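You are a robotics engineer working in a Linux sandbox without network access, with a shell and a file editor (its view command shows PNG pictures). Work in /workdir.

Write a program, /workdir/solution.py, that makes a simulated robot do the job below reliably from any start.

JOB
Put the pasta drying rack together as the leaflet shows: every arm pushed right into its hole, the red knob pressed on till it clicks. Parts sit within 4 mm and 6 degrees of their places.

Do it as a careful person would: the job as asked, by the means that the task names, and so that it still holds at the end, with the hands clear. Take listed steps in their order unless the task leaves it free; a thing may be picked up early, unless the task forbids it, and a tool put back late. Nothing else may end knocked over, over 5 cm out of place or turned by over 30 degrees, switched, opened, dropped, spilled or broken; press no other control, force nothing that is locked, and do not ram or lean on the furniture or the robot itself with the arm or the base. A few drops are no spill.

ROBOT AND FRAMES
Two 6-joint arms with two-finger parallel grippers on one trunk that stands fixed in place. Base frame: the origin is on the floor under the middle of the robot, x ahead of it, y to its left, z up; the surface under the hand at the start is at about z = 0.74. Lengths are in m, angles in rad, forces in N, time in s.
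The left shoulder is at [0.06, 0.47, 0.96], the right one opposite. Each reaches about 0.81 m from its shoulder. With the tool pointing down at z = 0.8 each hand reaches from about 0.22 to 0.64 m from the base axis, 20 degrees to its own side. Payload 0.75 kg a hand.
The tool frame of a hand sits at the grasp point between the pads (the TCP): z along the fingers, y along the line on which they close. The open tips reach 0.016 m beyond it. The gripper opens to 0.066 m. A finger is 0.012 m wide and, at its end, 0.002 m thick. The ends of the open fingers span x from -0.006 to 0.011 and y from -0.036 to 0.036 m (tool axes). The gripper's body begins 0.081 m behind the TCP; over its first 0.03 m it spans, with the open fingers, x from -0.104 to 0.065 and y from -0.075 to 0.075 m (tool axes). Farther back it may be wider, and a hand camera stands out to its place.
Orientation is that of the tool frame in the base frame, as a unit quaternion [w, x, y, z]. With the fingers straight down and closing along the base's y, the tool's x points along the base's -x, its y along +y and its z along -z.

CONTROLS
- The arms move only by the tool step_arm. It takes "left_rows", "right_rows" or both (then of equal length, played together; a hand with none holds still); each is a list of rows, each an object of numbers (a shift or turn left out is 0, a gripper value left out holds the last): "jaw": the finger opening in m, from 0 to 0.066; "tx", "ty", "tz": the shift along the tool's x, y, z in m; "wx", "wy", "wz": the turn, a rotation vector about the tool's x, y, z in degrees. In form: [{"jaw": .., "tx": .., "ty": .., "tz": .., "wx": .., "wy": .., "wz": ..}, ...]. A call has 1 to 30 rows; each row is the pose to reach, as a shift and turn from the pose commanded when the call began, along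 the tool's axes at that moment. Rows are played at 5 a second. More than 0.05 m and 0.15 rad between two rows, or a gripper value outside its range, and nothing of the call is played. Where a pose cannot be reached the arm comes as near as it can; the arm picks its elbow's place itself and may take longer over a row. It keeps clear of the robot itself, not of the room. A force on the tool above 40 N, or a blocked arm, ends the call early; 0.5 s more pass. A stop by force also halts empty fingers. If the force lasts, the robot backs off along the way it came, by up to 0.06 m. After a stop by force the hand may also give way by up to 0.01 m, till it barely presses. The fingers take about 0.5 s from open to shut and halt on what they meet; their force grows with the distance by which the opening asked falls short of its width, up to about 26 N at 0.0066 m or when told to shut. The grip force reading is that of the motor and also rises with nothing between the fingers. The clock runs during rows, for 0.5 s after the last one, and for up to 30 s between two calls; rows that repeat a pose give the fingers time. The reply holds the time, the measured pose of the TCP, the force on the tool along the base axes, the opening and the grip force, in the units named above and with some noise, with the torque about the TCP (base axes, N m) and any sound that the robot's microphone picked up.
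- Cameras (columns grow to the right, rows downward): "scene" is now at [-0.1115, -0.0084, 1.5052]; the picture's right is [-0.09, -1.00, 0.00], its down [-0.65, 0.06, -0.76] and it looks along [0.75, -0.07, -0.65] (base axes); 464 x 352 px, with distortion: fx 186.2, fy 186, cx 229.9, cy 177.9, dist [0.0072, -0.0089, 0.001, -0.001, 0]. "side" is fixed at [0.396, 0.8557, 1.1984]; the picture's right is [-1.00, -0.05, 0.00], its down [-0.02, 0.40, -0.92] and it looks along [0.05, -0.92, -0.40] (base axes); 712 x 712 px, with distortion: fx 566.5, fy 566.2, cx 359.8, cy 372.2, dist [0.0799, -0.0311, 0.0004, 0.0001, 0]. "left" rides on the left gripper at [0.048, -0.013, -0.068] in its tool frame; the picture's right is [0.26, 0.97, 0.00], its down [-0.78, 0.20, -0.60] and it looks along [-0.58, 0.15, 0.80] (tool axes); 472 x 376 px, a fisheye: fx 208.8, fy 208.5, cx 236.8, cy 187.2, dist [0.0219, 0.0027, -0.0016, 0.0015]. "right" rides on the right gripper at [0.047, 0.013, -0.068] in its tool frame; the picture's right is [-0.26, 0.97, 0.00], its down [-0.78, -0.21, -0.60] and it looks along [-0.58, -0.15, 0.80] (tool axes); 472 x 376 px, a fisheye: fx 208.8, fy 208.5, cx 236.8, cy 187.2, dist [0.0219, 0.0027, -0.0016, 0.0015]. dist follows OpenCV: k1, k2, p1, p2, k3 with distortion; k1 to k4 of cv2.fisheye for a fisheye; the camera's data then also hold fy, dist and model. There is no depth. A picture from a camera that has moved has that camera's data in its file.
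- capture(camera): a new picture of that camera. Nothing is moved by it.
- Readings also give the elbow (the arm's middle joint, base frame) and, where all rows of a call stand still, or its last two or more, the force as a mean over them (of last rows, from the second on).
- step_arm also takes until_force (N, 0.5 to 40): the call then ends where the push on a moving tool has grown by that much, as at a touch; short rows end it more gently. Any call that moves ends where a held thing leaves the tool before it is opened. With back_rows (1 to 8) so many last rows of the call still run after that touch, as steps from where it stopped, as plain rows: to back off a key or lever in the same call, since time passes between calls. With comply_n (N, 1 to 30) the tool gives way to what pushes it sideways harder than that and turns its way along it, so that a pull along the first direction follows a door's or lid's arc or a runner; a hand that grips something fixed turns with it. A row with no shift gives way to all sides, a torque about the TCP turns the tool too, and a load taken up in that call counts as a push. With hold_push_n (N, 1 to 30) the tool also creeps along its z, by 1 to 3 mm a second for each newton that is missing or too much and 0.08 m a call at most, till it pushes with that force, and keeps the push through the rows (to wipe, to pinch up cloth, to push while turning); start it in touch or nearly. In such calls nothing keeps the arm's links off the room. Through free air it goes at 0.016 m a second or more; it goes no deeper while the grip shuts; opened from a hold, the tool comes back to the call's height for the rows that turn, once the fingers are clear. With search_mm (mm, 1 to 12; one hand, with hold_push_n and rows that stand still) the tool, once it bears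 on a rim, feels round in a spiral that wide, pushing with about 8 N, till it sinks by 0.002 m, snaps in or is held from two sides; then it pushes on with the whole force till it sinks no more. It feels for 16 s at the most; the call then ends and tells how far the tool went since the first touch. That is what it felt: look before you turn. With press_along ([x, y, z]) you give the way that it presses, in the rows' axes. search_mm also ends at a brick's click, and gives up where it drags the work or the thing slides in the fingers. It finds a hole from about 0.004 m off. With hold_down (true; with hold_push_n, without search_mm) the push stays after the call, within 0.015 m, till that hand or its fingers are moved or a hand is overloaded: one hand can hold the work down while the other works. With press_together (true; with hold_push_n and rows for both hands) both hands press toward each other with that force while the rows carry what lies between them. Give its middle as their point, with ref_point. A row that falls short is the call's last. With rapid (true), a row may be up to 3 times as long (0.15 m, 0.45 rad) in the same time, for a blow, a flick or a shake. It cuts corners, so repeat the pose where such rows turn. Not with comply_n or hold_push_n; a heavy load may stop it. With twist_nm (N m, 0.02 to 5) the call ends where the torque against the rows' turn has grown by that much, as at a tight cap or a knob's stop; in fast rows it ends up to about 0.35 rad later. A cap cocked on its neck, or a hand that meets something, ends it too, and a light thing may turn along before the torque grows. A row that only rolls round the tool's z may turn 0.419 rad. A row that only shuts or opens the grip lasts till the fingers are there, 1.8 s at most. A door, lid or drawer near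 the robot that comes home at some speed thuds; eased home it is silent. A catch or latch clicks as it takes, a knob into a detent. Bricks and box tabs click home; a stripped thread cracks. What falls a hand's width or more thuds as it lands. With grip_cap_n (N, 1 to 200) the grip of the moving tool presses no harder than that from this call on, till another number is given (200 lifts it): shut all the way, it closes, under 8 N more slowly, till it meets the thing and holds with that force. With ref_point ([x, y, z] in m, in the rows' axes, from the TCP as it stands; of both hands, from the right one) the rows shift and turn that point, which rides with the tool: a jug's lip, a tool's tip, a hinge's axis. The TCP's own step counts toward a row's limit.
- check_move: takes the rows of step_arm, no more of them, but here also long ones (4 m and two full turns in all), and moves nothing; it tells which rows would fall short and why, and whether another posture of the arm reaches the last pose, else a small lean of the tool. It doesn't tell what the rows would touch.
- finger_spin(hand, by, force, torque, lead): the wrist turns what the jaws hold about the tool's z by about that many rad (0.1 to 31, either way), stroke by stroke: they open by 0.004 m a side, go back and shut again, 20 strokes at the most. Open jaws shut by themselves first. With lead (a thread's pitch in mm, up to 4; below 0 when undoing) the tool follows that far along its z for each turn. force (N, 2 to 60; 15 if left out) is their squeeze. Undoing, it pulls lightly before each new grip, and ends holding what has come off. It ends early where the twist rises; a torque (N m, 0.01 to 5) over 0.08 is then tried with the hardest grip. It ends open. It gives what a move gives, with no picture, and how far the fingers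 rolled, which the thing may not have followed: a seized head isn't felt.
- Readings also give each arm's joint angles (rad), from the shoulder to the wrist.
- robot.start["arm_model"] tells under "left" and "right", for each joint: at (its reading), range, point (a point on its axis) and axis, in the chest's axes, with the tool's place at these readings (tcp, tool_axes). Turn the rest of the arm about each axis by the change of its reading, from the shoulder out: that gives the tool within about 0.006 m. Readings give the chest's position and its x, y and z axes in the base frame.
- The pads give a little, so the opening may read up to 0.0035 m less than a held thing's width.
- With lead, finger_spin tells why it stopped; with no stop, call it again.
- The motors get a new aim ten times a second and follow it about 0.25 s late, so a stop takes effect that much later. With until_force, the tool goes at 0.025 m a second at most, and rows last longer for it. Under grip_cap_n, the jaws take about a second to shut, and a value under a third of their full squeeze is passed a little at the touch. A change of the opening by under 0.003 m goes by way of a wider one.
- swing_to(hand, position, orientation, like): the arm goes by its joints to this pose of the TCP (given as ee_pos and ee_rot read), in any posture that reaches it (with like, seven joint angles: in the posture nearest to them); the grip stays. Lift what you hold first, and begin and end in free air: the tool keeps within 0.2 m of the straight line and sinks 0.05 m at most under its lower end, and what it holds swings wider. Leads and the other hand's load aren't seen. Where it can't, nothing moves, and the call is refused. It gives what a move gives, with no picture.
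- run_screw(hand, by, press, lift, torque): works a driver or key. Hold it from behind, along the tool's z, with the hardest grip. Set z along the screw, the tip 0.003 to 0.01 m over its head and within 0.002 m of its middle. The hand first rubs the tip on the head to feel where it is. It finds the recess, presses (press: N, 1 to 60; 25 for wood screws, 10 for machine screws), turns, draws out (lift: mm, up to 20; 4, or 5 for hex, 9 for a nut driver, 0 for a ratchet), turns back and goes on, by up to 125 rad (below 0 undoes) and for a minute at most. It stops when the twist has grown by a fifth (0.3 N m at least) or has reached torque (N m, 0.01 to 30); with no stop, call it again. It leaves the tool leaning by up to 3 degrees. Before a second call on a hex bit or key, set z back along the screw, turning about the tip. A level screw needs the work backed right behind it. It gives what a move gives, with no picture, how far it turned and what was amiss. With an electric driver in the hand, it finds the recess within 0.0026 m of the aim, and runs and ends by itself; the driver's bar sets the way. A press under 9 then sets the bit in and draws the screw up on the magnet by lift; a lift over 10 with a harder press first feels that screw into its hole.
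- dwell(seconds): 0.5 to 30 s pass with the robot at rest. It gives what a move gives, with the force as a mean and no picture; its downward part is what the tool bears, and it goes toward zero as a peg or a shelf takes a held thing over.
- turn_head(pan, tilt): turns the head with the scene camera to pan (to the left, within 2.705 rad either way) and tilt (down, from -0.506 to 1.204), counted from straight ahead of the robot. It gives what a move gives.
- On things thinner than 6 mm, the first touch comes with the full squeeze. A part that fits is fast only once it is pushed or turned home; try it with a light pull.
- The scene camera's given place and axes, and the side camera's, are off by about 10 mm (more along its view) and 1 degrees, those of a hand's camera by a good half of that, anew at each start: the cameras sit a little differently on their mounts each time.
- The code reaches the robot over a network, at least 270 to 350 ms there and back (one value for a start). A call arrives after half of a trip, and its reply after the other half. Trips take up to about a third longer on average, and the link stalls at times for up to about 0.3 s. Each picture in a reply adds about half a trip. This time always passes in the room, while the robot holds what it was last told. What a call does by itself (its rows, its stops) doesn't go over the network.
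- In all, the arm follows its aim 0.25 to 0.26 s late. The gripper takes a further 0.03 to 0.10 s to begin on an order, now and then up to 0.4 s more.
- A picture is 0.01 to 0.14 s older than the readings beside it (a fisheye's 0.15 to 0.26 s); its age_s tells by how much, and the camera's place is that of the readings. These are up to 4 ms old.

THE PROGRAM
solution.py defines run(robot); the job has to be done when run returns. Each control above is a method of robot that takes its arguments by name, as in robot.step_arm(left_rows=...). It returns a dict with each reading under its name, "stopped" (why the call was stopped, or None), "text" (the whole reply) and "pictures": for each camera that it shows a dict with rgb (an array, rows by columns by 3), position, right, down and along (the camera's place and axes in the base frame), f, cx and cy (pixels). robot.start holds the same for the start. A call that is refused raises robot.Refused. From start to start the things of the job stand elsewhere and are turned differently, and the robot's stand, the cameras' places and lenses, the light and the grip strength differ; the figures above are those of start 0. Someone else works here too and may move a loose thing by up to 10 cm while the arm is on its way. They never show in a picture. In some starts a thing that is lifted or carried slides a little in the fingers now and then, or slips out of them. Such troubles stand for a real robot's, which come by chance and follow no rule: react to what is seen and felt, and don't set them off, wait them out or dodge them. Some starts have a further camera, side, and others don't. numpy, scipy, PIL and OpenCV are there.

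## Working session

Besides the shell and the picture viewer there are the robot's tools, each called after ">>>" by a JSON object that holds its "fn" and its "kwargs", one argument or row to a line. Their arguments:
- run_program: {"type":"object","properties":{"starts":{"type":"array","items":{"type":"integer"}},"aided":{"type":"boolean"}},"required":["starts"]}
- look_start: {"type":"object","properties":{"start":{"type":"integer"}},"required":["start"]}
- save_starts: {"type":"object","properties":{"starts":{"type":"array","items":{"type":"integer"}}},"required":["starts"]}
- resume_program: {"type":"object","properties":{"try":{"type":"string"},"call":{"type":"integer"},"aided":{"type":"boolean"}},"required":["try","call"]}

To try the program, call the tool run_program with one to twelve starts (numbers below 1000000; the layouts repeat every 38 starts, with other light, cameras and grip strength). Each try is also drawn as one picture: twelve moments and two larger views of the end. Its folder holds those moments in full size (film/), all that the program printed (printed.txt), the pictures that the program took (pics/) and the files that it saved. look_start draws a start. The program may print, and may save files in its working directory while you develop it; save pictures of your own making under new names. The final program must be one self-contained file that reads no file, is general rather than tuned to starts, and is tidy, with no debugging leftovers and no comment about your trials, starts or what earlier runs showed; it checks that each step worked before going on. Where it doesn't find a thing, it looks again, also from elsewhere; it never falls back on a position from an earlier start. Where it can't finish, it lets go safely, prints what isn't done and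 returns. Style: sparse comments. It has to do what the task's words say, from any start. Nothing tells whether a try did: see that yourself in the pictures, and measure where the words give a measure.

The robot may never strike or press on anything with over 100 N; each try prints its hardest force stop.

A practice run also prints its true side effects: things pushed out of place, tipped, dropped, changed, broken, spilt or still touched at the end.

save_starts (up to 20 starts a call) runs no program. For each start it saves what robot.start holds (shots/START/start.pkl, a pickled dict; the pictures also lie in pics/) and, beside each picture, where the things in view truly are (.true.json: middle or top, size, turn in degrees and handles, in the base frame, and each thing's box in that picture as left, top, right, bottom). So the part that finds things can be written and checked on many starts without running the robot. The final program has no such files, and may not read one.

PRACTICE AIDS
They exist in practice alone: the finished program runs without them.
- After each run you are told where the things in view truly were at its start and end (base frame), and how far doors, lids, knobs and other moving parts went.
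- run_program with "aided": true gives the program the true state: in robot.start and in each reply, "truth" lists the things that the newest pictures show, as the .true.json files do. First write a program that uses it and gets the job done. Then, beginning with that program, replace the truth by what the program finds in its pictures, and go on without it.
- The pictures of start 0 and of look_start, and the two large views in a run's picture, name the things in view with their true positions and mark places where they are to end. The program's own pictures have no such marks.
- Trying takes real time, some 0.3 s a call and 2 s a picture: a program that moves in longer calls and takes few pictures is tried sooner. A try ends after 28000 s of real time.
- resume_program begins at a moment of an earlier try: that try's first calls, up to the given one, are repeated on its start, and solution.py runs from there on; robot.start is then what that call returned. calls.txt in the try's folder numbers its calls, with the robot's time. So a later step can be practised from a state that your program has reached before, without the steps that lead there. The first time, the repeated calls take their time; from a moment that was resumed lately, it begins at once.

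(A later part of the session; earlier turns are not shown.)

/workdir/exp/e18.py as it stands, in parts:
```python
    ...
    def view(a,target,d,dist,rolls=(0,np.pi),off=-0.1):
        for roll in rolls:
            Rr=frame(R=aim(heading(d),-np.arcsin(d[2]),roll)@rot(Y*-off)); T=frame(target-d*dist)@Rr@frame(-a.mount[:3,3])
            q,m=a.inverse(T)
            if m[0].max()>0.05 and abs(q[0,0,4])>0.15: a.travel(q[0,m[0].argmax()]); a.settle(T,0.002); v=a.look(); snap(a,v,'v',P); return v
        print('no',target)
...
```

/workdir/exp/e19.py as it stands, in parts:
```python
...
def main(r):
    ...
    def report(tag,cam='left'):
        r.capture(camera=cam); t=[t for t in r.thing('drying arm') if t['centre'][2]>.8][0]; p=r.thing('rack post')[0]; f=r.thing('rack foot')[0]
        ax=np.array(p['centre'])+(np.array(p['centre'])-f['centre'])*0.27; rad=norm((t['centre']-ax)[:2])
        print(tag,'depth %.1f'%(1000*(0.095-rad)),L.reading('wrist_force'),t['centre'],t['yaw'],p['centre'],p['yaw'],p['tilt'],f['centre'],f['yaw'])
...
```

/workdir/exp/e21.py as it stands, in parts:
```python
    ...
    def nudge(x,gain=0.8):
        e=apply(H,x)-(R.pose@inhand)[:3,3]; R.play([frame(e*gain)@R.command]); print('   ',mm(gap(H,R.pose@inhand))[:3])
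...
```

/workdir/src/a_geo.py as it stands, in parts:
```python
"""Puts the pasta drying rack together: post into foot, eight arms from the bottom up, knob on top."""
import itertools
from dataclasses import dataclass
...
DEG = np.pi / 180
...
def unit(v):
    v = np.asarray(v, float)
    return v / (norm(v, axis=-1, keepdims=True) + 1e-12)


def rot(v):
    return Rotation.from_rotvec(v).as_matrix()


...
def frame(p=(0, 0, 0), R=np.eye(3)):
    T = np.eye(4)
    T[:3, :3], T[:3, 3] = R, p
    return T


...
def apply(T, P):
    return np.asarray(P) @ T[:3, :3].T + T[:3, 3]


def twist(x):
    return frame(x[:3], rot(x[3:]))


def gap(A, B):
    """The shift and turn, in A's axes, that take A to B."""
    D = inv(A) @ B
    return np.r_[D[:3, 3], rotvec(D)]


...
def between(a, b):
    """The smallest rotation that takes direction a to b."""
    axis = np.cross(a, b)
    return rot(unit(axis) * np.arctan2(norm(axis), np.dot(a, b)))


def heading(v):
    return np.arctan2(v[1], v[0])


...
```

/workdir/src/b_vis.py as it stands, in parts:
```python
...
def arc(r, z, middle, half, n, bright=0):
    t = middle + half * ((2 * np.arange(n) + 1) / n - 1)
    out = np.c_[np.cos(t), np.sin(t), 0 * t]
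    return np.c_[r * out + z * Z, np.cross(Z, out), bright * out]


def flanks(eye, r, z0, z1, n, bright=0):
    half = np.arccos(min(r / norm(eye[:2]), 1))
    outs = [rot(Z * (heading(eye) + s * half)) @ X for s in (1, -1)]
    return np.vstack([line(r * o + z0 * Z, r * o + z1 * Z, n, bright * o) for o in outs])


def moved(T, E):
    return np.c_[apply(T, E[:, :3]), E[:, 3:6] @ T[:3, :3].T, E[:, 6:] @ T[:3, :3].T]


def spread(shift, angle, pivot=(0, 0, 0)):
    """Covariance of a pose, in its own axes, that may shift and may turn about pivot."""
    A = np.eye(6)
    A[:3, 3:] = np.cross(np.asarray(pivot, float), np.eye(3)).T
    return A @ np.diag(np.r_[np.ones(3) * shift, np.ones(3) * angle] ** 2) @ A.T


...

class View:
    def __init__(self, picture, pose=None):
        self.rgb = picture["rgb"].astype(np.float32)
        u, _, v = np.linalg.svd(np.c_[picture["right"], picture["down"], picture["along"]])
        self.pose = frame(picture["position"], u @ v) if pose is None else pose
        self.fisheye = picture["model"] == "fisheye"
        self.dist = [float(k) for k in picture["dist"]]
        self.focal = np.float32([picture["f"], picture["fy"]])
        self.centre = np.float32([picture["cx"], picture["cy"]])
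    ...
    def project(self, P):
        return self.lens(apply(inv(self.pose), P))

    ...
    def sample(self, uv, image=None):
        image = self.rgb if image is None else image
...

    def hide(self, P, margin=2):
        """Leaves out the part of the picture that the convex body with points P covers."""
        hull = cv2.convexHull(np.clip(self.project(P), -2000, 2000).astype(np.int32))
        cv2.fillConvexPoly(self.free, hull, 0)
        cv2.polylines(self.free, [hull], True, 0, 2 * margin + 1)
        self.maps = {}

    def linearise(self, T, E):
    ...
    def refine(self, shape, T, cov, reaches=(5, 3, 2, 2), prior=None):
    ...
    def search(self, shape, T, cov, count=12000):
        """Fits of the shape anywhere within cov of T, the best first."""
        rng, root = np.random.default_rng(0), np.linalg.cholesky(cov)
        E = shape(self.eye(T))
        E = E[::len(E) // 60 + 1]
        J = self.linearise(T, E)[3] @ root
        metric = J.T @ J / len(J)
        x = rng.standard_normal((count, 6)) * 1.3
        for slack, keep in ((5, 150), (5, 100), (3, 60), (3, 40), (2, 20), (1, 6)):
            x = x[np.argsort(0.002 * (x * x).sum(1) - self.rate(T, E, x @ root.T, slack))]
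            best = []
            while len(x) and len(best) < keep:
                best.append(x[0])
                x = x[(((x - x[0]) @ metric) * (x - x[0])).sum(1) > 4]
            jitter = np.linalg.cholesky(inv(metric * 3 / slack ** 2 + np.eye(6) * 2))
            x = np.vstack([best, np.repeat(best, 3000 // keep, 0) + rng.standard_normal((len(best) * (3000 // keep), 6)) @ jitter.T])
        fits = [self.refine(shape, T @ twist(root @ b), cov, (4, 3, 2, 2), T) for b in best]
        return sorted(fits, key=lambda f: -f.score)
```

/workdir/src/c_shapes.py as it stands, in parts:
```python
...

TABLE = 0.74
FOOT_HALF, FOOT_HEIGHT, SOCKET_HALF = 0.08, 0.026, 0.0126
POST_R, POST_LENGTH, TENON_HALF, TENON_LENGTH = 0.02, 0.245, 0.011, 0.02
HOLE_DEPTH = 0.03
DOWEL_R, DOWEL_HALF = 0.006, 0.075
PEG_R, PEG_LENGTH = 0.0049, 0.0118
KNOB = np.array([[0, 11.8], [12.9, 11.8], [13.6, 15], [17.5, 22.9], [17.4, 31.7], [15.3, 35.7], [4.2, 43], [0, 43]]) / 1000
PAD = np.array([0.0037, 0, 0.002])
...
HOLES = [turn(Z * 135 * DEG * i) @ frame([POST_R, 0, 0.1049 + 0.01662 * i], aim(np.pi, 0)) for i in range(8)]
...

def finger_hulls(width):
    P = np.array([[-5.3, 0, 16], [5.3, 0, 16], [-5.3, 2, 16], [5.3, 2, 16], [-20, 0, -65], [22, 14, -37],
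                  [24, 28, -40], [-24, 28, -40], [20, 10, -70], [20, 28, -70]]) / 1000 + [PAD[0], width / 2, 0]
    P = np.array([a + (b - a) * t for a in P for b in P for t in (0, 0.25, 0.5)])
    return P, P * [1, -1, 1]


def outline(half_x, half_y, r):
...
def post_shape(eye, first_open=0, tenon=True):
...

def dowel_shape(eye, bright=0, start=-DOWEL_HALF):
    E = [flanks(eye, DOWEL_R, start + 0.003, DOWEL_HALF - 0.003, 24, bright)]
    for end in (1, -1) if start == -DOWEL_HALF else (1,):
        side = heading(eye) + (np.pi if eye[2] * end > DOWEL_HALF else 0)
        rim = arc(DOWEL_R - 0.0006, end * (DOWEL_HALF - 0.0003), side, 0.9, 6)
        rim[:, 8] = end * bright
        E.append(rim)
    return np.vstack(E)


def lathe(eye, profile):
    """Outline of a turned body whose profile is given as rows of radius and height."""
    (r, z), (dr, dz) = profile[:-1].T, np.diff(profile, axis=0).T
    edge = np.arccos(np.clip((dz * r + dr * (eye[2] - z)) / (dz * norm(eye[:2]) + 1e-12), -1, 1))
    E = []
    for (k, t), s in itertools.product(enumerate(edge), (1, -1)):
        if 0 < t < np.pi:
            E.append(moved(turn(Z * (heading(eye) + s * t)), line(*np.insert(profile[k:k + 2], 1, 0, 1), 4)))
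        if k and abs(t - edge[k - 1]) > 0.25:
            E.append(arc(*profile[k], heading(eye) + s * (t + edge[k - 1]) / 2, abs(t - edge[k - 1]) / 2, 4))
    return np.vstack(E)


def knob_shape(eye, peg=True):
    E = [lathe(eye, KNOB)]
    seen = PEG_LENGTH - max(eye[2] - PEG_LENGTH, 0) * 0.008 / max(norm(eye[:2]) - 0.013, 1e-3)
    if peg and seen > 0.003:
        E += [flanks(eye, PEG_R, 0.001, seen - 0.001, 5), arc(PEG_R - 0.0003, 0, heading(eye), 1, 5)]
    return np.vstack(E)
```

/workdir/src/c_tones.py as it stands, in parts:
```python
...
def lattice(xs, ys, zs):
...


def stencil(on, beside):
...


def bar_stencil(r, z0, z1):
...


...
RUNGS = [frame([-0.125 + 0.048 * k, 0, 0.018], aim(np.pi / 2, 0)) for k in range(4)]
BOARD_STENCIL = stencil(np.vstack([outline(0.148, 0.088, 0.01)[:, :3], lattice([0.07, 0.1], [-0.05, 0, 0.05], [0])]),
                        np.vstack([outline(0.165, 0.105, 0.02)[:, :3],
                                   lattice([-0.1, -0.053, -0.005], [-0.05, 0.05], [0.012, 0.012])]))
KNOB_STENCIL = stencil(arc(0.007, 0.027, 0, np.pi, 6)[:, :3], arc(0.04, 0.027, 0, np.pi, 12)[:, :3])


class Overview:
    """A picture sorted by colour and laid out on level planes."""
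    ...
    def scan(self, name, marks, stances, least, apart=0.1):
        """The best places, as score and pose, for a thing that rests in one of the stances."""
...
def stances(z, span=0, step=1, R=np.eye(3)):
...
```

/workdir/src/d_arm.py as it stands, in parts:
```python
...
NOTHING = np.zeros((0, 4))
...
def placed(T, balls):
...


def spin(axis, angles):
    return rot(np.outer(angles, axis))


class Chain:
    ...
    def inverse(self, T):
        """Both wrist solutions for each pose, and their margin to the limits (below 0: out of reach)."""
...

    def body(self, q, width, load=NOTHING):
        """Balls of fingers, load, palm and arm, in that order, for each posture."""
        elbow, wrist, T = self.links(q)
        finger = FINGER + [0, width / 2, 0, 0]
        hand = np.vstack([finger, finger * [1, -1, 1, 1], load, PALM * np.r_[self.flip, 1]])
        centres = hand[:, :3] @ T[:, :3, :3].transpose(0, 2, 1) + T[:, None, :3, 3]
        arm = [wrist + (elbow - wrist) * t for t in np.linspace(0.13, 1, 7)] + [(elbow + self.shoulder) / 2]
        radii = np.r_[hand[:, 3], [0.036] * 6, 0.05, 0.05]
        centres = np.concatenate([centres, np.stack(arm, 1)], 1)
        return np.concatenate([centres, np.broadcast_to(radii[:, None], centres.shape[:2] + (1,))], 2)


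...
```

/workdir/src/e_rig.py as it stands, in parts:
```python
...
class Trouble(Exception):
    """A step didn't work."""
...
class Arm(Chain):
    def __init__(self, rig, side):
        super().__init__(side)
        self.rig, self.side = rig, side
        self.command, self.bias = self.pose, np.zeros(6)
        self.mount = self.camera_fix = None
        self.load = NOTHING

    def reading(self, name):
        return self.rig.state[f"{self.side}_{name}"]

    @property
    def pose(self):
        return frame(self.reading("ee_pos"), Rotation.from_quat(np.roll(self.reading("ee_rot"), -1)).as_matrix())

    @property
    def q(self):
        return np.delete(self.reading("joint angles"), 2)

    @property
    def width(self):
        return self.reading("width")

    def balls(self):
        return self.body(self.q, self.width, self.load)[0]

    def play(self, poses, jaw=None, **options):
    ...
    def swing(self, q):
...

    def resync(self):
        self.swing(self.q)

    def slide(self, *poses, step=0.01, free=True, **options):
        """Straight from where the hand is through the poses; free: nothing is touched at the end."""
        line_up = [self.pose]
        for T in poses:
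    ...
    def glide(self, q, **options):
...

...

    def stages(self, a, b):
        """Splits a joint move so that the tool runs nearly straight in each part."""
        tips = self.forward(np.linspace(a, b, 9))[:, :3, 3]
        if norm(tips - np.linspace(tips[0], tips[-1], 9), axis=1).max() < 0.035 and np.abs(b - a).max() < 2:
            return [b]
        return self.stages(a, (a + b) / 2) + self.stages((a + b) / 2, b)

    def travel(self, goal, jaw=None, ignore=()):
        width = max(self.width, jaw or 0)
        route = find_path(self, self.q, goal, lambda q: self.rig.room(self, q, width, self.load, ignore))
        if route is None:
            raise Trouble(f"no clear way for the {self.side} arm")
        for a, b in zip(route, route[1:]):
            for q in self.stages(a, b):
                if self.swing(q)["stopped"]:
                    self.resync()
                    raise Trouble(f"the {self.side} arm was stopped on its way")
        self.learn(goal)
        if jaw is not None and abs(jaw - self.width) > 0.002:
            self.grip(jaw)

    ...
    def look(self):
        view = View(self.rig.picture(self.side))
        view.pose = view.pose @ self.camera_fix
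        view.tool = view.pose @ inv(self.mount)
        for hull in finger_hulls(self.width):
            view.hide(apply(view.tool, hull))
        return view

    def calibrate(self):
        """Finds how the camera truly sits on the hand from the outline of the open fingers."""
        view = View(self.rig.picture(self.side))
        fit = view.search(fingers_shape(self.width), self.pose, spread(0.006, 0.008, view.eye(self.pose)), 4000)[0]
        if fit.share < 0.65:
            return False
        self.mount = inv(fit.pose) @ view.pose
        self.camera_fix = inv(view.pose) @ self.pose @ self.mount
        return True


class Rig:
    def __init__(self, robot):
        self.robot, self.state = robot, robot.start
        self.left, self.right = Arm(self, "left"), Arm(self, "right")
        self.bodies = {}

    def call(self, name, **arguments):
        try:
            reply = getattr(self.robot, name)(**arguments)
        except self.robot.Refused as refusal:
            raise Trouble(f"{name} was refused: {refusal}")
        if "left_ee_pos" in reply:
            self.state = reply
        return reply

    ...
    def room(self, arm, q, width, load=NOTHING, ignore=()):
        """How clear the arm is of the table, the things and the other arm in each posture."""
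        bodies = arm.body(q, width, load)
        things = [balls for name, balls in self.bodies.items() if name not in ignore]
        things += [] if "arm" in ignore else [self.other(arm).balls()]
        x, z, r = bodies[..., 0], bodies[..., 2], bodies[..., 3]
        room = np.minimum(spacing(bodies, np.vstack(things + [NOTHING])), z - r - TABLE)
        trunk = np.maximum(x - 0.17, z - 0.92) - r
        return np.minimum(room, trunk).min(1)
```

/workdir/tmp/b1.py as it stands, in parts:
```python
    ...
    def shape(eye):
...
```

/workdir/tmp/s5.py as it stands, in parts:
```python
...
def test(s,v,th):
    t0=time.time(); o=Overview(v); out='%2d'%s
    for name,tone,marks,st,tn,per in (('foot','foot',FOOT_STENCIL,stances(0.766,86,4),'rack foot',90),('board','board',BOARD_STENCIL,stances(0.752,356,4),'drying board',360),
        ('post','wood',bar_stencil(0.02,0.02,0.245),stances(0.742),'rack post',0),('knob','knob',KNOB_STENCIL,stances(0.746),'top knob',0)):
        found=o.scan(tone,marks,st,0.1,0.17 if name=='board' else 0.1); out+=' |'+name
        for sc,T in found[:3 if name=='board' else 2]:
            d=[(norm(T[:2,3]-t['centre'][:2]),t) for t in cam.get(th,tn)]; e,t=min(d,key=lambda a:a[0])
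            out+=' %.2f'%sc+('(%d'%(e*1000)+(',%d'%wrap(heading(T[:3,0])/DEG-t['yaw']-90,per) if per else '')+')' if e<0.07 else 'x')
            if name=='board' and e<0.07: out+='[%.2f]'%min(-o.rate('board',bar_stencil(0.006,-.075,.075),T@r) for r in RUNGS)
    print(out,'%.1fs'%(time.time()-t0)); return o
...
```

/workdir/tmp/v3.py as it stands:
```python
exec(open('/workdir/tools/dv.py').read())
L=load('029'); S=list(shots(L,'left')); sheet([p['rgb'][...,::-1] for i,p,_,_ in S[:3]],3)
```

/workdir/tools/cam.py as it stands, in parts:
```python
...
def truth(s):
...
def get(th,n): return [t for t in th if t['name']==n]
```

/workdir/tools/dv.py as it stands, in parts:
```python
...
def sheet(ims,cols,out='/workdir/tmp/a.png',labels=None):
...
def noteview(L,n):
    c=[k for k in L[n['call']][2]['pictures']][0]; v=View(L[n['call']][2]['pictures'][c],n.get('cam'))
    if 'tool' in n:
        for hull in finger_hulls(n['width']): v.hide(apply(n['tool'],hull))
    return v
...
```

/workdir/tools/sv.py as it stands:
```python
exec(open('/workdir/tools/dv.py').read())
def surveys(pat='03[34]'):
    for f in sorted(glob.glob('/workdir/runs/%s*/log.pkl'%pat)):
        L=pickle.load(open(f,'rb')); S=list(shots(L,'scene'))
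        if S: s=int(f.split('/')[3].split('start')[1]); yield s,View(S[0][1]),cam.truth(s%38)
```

View /workdir/tmp/a.png

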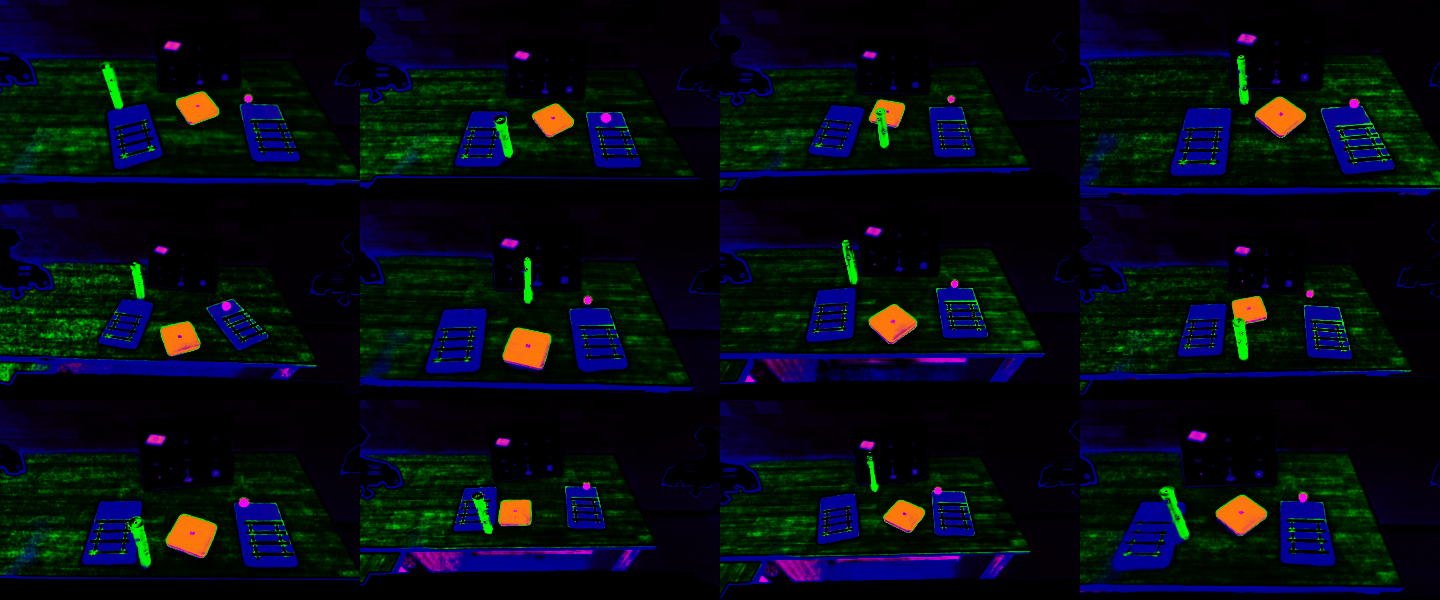

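```bash
cd /workdir; python - <<'EOF'
import re
def sub(f,a,b):
    s=open(f).read(); assert a in s,(f,a); open(f,'w').write(s.replace(a,b,1))
# geometry
sub('src/a_geo.py','import itertools','import copy\nimport itertools')
sub('src/a_geo.py','def heading(v):','''def respun(T, like):
    """T, spun about its own z so that it lies as near as it can to like."""
    return frame(T[:3, 3], between(like[:3, 2], T[:3, 2]) @ like[:3, :3])


def adjoint(T):
    A = np.kron(np.eye(2), T[:3, :3])
    A[:3, 3:] = np.cross(T[:3, 3], T[:3, :3].T).T
    return A


def fuse(estimates):
    """The mean of poses that come with their covariances."""
    first = estimates[0][0]
    pull = sum(inv(cov) @ gap(first, T) for T, cov in estimates)
    return first @ twist(np.linalg.solve(sum(inv(cov) for _, cov in estimates), pull))


def heading(v):''')
# vision
sub('src/b_vis.py','''    def hide(self, P, margin=2):
        """Leaves out the part of the picture that the convex body with points P covers."""
        hull = cv2.convexHull(np.clip(self.project(P), -2000, 2000).astype(np.int32))
        cv2.fillConvexPoly(self.free, hull, 0)
        cv2.polylines(self.free, [hull], True, 0, 2 * margin + 1)
        self.maps = {}
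''','''    def without(self, bodies):
        """The picture less what the convex bodies, each given by points, cover of it."""
        rest = copy.copy(self)
        rest.free, rest.maps = self.free.copy(), {}
        for P in bodies:
            hull = cv2.convexHull(np.clip(self.project(P), -2000, 2000).astype(np.int32))
            cv2.fillConvexPoly(rest.free, hull, 0)
            cv2.polylines(rest.free, [hull], True, 0, 5)
        return rest

    def doubt(self, T, shift=0.0, yaw=0.0):
        """How far from T a thing may show: the hand's own error, and its being shifted or turned on the table."""
        A = adjoint(inv(frame(R=T[:3, :3])))
        return spread(0.005, 0.04, self.eye(T)) + A @ spread([shift, shift, 0.2 * shift], [0, 0, yaw]) @ A.T

    def upright(self, T, height):
        """T without the hand's tilt, for a thing known to stand upright at this height."""
        eye, R = self.pose[:3, 3], between(T[:3, 2], Z)
        return frame(np.r_[(eye + R @ (T[:3, 3] - eye))[:2], height], R @ T[:3, :3])
''')
s=open('src/b_vis.py').read()
s=s.replace('''        """Fits of the shape anywhere within cov of T, the best first."""''','''        """The best fit of the shape anywhere within cov of T."""''')
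s=s.replace('''        fits = [self.refine(shape, T @ twist(root @ b), cov, (4, 3, 2, 2), T) for b in best]
        return sorted(fits, key=lambda f: -f.score)
''','''        return best_fit(self.refine(shape, T @ twist(root @ b), cov, (4, 3, 2, 2), T) for b in best)

    def follow(self, shape, T, cov):
        """As search, but quick where the thing shows close to T."""
        fit = self.refine(shape, T, cov, (6, 4, 3, 2, 2))
        return fit if fit.share > 0.7 else best_fit([fit, self.search(shape, T, cov, 4000)])
''')
s=s.replace('''class View:''','''def best_fit(fits):
    return max(fits, key=lambda fit: fit.score)


class View:''')
open('src/b_vis.py','w').write(s)
# shapes
s=open('src/c_shapes.py').read()
a=s.index('def dowel_shape'); b=s.index('def lathe')
s=s[:a]+'''def dowel_shape(eye, bright=0, sunk=0.0):
    E = [flanks(eye, DOWEL_R, 0.003 - DOWEL_HALF, DOWEL_HALF - 0.003 - sunk, 20, bright)]
    for end in (-1,) if sunk else (-1, 1):
        side = heading(eye) + (np.pi if eye[2] * end > DOWEL_HALF else 0)
        rim = arc(DOWEL_R - 0.0006, end * (DOWEL_HALF - 0.0003), side, 0.9, 9)
        rim[:, 8] = end * bright
        E.append(rim)
    return np.vstack(E)


def rack_shape(eye, count):
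    """The post in its foot, with the roots of the arms that are in."""
    E = [post_shape(eye, count, False)]
    for H in HOLES[:count]:
        root = moved(H, flanks(apply(inv(H), eye), DOWEL_R, -0.04, -0.004, 6))
        ray = unit(eye[:2] - root[:, :2])
        ahead = -(root[:, :2] * ray).sum(1)
        E.append(root[(ahead < 0) | (norm(root[:, :2] + ray * ahead[:, None], axis=1) > POST_R + 0.001)])
    return np.vstack(E)


'''+s[b:]
s=s.replace('HOLE_DEPTH = 0.03','HOLE_DEPTH = 0.029').replace('lathe(eye, KNOB)','lathe(eye, KNOB_PROFILE)')
s=s.replace('KNOB = np.array([[0, 11.8], [12.9, 11.8], [13.6, 15], [17.5, 22.9], [17.4, 31.7], [15.3, 35.7], [4.2, 43], [0, 43]]) / 1000',
 'KNOB_PROFILE = np.c_[[0, 12.9, 13.6, 17.5, 17.4, 15.3, 4.2, 0], [11.8, 11.8, 15, 22.9, 31.7, 35.7, 43, 43]] / 1000')
s=s.replace('TABLE = 0.74','TABLE, BOARD_HEIGHT = 0.74, 0.012')
s=s.replace('''def finger_hulls(width):''','''def finger_hulls(tool, width):''').replace("    return P, P * [1, -1, 1]","    return apply(tool, P), apply(tool, P * [1, -1, 1])")
open('src/c_shapes.py','w').write(s)
# tones
sub('src/c_tones.py','''BOARD_STENCIL = stencil(np.vstack([outline(0.148, 0.088, 0.01)[:, :3], lattice([0.07, 0.1], [-0.05, 0, 0.05], [0])]),
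                        np.vstack([outline(0.165, 0.105, 0.02)[:, :3],
                                   lattice([-0.1, -0.053, -0.005], [-0.05, 0.05], [0.012, 0.012])]))
KNOB_STENCIL = stencil(arc(0.007, 0.027, 0, np.pi, 6)[:, :3], arc(0.04, 0.027, 0, np.pi, 12)[:, :3])
''','''DOWEL_STENCIL = bar_stencil(DOWEL_R, -DOWEL_HALF, DOWEL_HALF)
POST_STENCIL = bar_stencil(POST_R, TENON_LENGTH, POST_LENGTH)
BOARD_STENCIL = np.vstack([stencil(outline(0.148, 0.088, 0.01)[::2, :3], outline(0.165, 0.105, 0.02)[::2, :3]),
                           stencil(lattice([0.055, 0.07, 0.085], [-0.05, 0.05], [0]), lattice([-0.1, -0.053, -0.005], [-0.05, 0.05], [0.012])) * [1, 1, 1, 0.3]]
                          + [np.c_[apply(T, DOWEL_STENCIL[::3, :3]), -0.5 * DOWEL_STENCIL[::3, 3]] for T in RUNGS])
KNOB_STENCIL = stencil(arc(0.012, 0.027, 0, np.pi, 8)[:, :3], arc(0.034, 0.027, 0, np.pi, 12)[:, :3])
''')
# arm
sub('src/d_arm.py','''    def body(self, q''','''    def ease(self, tracks, branch=0):
        """Postures along each track of poses, and how easily the arm follows it (below 0: it can't)."""
        q, margin = self.inverse(np.array(tracks))
        q = q[:, branch].reshape(len(tracks), -1, 6)
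        margin = np.minimum(margin[:, branch].reshape(q.shape[:2]), np.abs(q[..., 4]) - 0.15).min(1)
        return q, np.clip(1.3 - np.abs(np.diff(q, axis=1, prepend=q[:, :1])).max((1, 2)), None, margin.clip(None, 0.35))

    def body(self, q''')
sub('src/d_arm.py','''def spin(axis''','''def shell(balls):
    """Points on the skin of the balls."""
    return (balls[:, None, :3] + balls[:, None, 3:] * unit(lattice(*[(-1, 0, 1)] * 3))).reshape(-1, 3)


def spin(axis''')
# rig
s=open('src/e_rig.py').read()
s=s.replace('''        self.load = NOTHING

''','''        self.part = self.held = None

''',1)
s=s.replace('''    def balls(self):
        return self.body(self.q, self.width, self.load)[0]
''','''    @property
    def load(self):
        return placed(self.held, self.part.balls) if self.part else NOTHING

    def balls(self):
        return self.body(self.q, self.width, self.load)[0]
''')
s=s.replace('''    def resync(self):
        self.swing(self.q)
''','''    def resync(self):
        try:
            self.swing(self.q)
        except Trouble:
            self.command = self.pose
''')
s=s.replace('''                if self.swing(q)["stopped"]:
                    self.resync()
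                    raise Trouble(f"the {self.side} arm was stopped on its way")
''','''                try:
                    stopped = self.swing(q)["stopped"]
                except Trouble:
                    stopped = self.glide(q)
                if stopped or np.abs(self.q - q).max() > 0.25:
                    self.resync()
                    raise Trouble(f"the {self.side} arm was stopped on its way: {stopped}")
''')
s=s.replace('''    def stages(self, a, b):''','''    def nudge(self, shift):
        self.play([frame(shift) @ self.command])

    def stages(self, a, b):''')
s=s.replace('''        for hull in finger_hulls(self.width):
            view.hide(apply(view.tool, hull))
        return view
''','''        return view.without(finger_hulls(view.tool, self.width))
''')
s=s.replace("view.eye(self.pose)), 4000)[0]","view.eye(self.pose)), 4000)")
s=s.replace('''        self.bodies = {}
''','''        self.arms = self.left, self.right
        self.bodies, self.slabs, self.snaps = {}, {}, 0
''')
s=s.replace('''        if "left_ee_pos" in reply:''','''        self.snaps += any("heard" in row and ("snap" in row or "click" in row) for row in reply["text"].splitlines())
        if "left_ee_pos" in reply:''')
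s=s.replace('''        trunk = np.maximum''','''        for T, half in self.slabs.values():
            P = apply(inv(T), bodies[..., :3])
            outside = np.dstack([np.abs(P[..., :2]) - half, P[..., 2]])
            room = np.minimum(room, norm(outside.clip(0), axis=2) - r)
        trunk = np.maximum''')
open('src/e_rig.py','w').write(s)
s=open('tools/dv.py').read()
s=s.replace("        for hull in finger_hulls(n['width']): v.hide(apply(n['tool'],hull))","        v=v.without(finger_hulls(n['tool'],n['width']))")
open('tools/dv.py','w').write(s)
EOF
sed -i "s/bar_stencil(0.006,-.075,.075)/DOWEL_STENCIL/" tmp/s5.py; python tmp/s5.py; grep -h "heard" -r runs/03[0-2]*/printed.txt | head; python - <<'EOF'
exec(open('/workdir/tools/dv.py').read())
L=load('032'); print(L[38][2]['text']); print(L[38][2].keys())
EOF
```

```text
 1 |foot 0.94(17,-2) 0.19x |board 1.50(8,1)[0.74] 1.10(18,-4)[0.21] 0.65x |post 0.88(20) 0.56x |knob 0.89(16) 0.21x 0.5s
12 |foot 0.94(17,0) 0.19x |board 1.13(16,0)[0.43] 1.10(16,-4)[0.49] 0.60x |post 0.84(23) 0.34x |knob 0.80(16) 0.23x 0.5s
16 |foot 0.72(7,2) 0.22x |board 1.35(10,-1)[0.59] 1.13(3,-2)[0.39] 0.60x |post 0.81(17) 0.49x |knob 0.82(8) 0.28x 0.5s
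 5 |foot 0.94(15,1) 0.19x |board 1.42(15,-1)[0.71] 1.22(18,-2)[0.39] 0.66x |post 0.82(18) 0.58x |knob 0.94(18) 0.27x 0.5s
 0 |foot 0.90(12,-4) 0.19x |board 1.41(4,-3)[0.48] 1.12(19,-2)[0.42] 0.63x |post 0.85(24) 0.53x |knob 0.76(11) 0.47x 0.5s
 2 |foot 0.89(24,-5) 0.19x |board 1.48(11,0)[0.67] 1.07(31,1)[0.32] 0.64x |post 0.91(37) 0.58(63) |knob 0.87(39) 0.23x 0.5s
21 |foot 0.89(10,-2) 0.20x |board 1.36(15,-1)[0.60] 1.11(19,-4)[0.39] 0.63x |post 0.73(25) 0.46x |knob 0.85(16) 0.43x 0.5s
25 |foot 0.87(9,6) 0.21x |board 1.45(5,2)[0.58] 1.24(12,2)[0.39] 0.64x |post 0.87(11) 0.43x |knob 0.90(7) 0.28x 0.5s
29 |foot 0.93(37,1) 0.21x |board 1.24(42,-1)[0.54] 1.15(42,-4)[0.29] 0.66x |post 0.81(28) 0.35x |knob 0.94(57) 0.30x 0.5s
 3 |foot 0.89(32,-2) 0.20x |board 1.14(35,1)[0.31] 1.04(41,-1)[0.44] 0.58x |post 0.89(18) 0.46x |knob 0.86(39) 0.40x 0.5s
37 |foot 0.93(14,0) 0.20x |board 1.37(15,0)[0.43] 1.10(8,0)[0.36] 0.66x |post 0.83(43) 0.55(59) |knob 0.89(9) 0.43x 0.5s
 9 |foot 0.92(17,-2) 0.19x |board 1.35(9,-2)[0.57] 0.90(6,0)[0.53] 0.61x |post 0.79(16) 0.43x |knob 0.86(9) 0.22x 0.5s
38 NOTE ['heard: snap']
t: 121.7
left_ee_pos: [0.4119, 0.0709, 1.017]
left_ee_rot: [0.39, 0.476, 0.748, -0.247]
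left_wrist_force: [-3.4, 3.0, 1.4]
left_mean force: [-3.38, 2.76, 1.74]
left_moment: [0.07, 0.06, -0.13]
left_width: 0.0658
left_grasp_force: 0.2
left_joint angles: [0.726, 0.141, 0.0, 1.829, 0.941, 0.412, -1.141]
left_elbow: [0.1359, 0.403, 1.2488]
right_ee_pos: [0.4369, 0.022, 1.0124]
right_ee_rot: [0.294, -0.388, 0.857, 0.168]
right_wrist_force: [3.4, 4.8, 8.5]
right_mean force: [2.99, 3.86, 7.17]
right_moment: [-0.31, 0.11, 0.01]
right_width: 0.033
right_grasp_force: 32.6
right_joint angles: [0.911, 0.49, 0.0, 1.182, 0.03, 0.778, 0.045]
right_elbow: [0.179, -0.3171, 1.1961]
right joints allow a turn about the tool's z of: [2.967, -2.967]
chest position: [-0.0001, 0.0001, 0.9601]
chest axes: [[1.0, 0.0, 0.0001], [0.0, 1.0, 0.0], [-0.0001, 0.0, 1.0]]
head pan, tilt: [-0.089, 0.866]
heard: snap
dict_keys(['stopped', 'text', 't', 'left_ee_pos', 'left_ee_rot', 'left_wrist_force', 'left_mean force', 'left_moment', 'left_width', 'left_grasp_force', 'left_joint angles', 'left_elbow', 'right_ee_pos', 'right_ee_rot', 'right_wrist_force', 'right_mean force', 'right_moment', 'right_width', 'right_grasp_force', 'right_joint angles', 'right_elbow', "right joints allow a turn about the tool's z of", 'chest position', 'chest axes', 'head pan, tilt', 'heard', 'truth', 'pictures'])
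```

```bash
cd /workdir; ls src; python - <<'EOF'
exec(open('/workdir/tools/dv.py').read())
L=load('032'); print(repr(L[38][2]['heard']))
out={1:[],-1:[]}
for s in range(38):
    th=cam.truth(s)
    for b in cam.get(th,'drying board'):
        B=frame(b['centre'],rot(Z*(b['yaw']+90)*DEG))
        d=sorted([apply(inv(B),t['centre']).tolist() for t in cam.get(th,'drying arm') if t['centre'][1]*b['centre'][1]>0])
        if len(d)==4: out[int(np.sign(b['centre'][1]))].append(d)
for k,v in out.items(): print(k,np.mean(v,0).T,np.std(v,0).max())
EOF
cat > tmp/s6.py <<'EOF'
exec(open('/workdir/tools/sv.py').read())
ims=[]
for s,v,th in list(surveys())[:6]:
    o=Overview(v)
    for sc,T in sorted(o.scan('board',BOARD_STENCIL,stances(0.752,356,4),0.8,0.17),key=lambda a:-a[1][1,3]):
        G=np.stack(np.meshgrid(np.arange(0.18,-0.18,-0.0015),np.arange(0.12,-0.12,-0.0015),0.016,indexing='ij'),-1)[:,:,0]
        im=np.uint8(v.sample(v.project(apply(T,G))))[...,::-1].copy()
        for x,y,z,w in BOARD_STENCIL: cv2.circle(im,(int((0.12-y)/.0015),int((0.18-x)/.0015)),1,(0,255,0) if w>0 else (255,0,0),-1)
        ims.append(im)
sheet(ims,6)
EOF
python tmp/s6.py
```

```text
a_geo.py
b_vis.py
c_shapes.py
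c_tones.py
d_arm.py
e_rig.py
'snap'
1 [[-0.126  -0.0779 -0.03    0.0181]
 [ 0.0001  0.0001 -0.0001 -0.0001]
 [ 0.014   0.014   0.014   0.014 ]] 0.0008085343150121397
-1 [[-0.124  -0.076  -0.028   0.0199]
 [-0.     -0.     -0.0001  0.    ]
 [ 0.016   0.016   0.016   0.016 ]] 0.0006662781589142815
```

View /workdir/tmp/a.png

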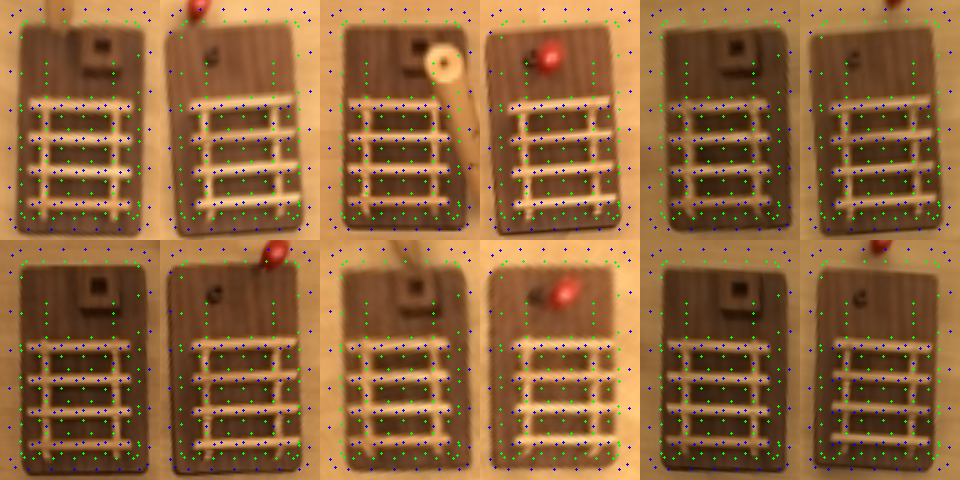

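```bash
cd /workdir; python - <<'EOF'
s=open('src/c_tones.py').read()
a=s.index('DOWEL_STENCIL ='); b=s.index('KNOB_STENCIL')
s=s[:a]+'''POST_STENCIL = bar_stencil(POST_R, TENON_LENGTH, POST_LENGTH)
DOWEL_STENCIL = bar_stencil(DOWEL_R, -DOWEL_HALF, DOWEL_HALF)
RUNG_STENCIL = stencil(lattice([0], [-0.018, 0.018], [-0.065, -0.03, 0, 0.03, 0.065]), lattice([0], [0], [-0.065, -0.03, 0, 0.03, 0.065]))
BOARD_STENCIL = np.vstack([stencil(outline(0.148, 0.088, 0.01)[:, :3], outline(0.165, 0.105, 0.02)[:, :3]),
                           stencil(lattice([0.05, 0.07], [-0.047, 0.047], [0]), lattice([-0.1, -0.053, -0.005], [-0.047, 0.047], [0.012])) * [1, 1, 1, 0.3]]
                          + [np.c_[apply(T, RUNG_STENCIL[:, :3]), 0.2 * RUNG_STENCIL[:, 3]] for T in RUNGS])
'''+s[b:]
open('src/c_tones.py','w').write(s)
s=open('src/e_rig.py').read()
s=s.replace('''any("heard" in row and ("snap" in row or "click" in row) for row in reply["text"].splitlines())''','''any(word in str(reply.get("heard")) for word in ("snap", "click"))''')
open('src/e_rig.py','w').write(s)
EOF
sed -i "s/min(-o.rate('board',DOWEL_STENCIL/min(o.rate('board',RUNG_STENCIL/; s/356,4/357,3/" tmp/s5.py; python tmp/s5.py | cut -d'|' -f1,3
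```

```text
 1 |board 1.69(8,-1)[0.93] 1.30(18,0)[0.41] 0.62x 
12 |board 1.54(16,0)[0.75] 1.42(12,0)[0.76] 0.58x 
16 |board 1.63(10,1)[0.82] 1.38(6,2)[0.65] 0.60x 
 5 |board 1.66(15,-1)[0.94] 1.47(18,0)[0.61] 0.64x 
 0 |board 1.64(4,0)[0.75] 1.41(15,-2)[0.76] 0.66x 
 2 |board 1.74(11,-1)[0.93] 1.38(29,0)[0.93] 0.60x 
21 |board 1.57(15,1)[0.82] 1.32(19,0)[0.58] 0.68x 
25 |board 1.67(8,1)[0.81] 1.44(12,0)[0.62] 0.61x 
29 |board 1.47(42,2)[0.81] 1.37(45,0)[0.79] 0.63x 
 3 |board 1.29(41,0)[0.66] 1.26(35,3)[0.38] 0.60x 
37 |board 1.53(15,0)[0.63] 1.24(4,0)[0.52] 0.63x 
 9 |board 1.58(7,-1)[0.89] 1.28(10,0)[0.66] 0.59x 
```

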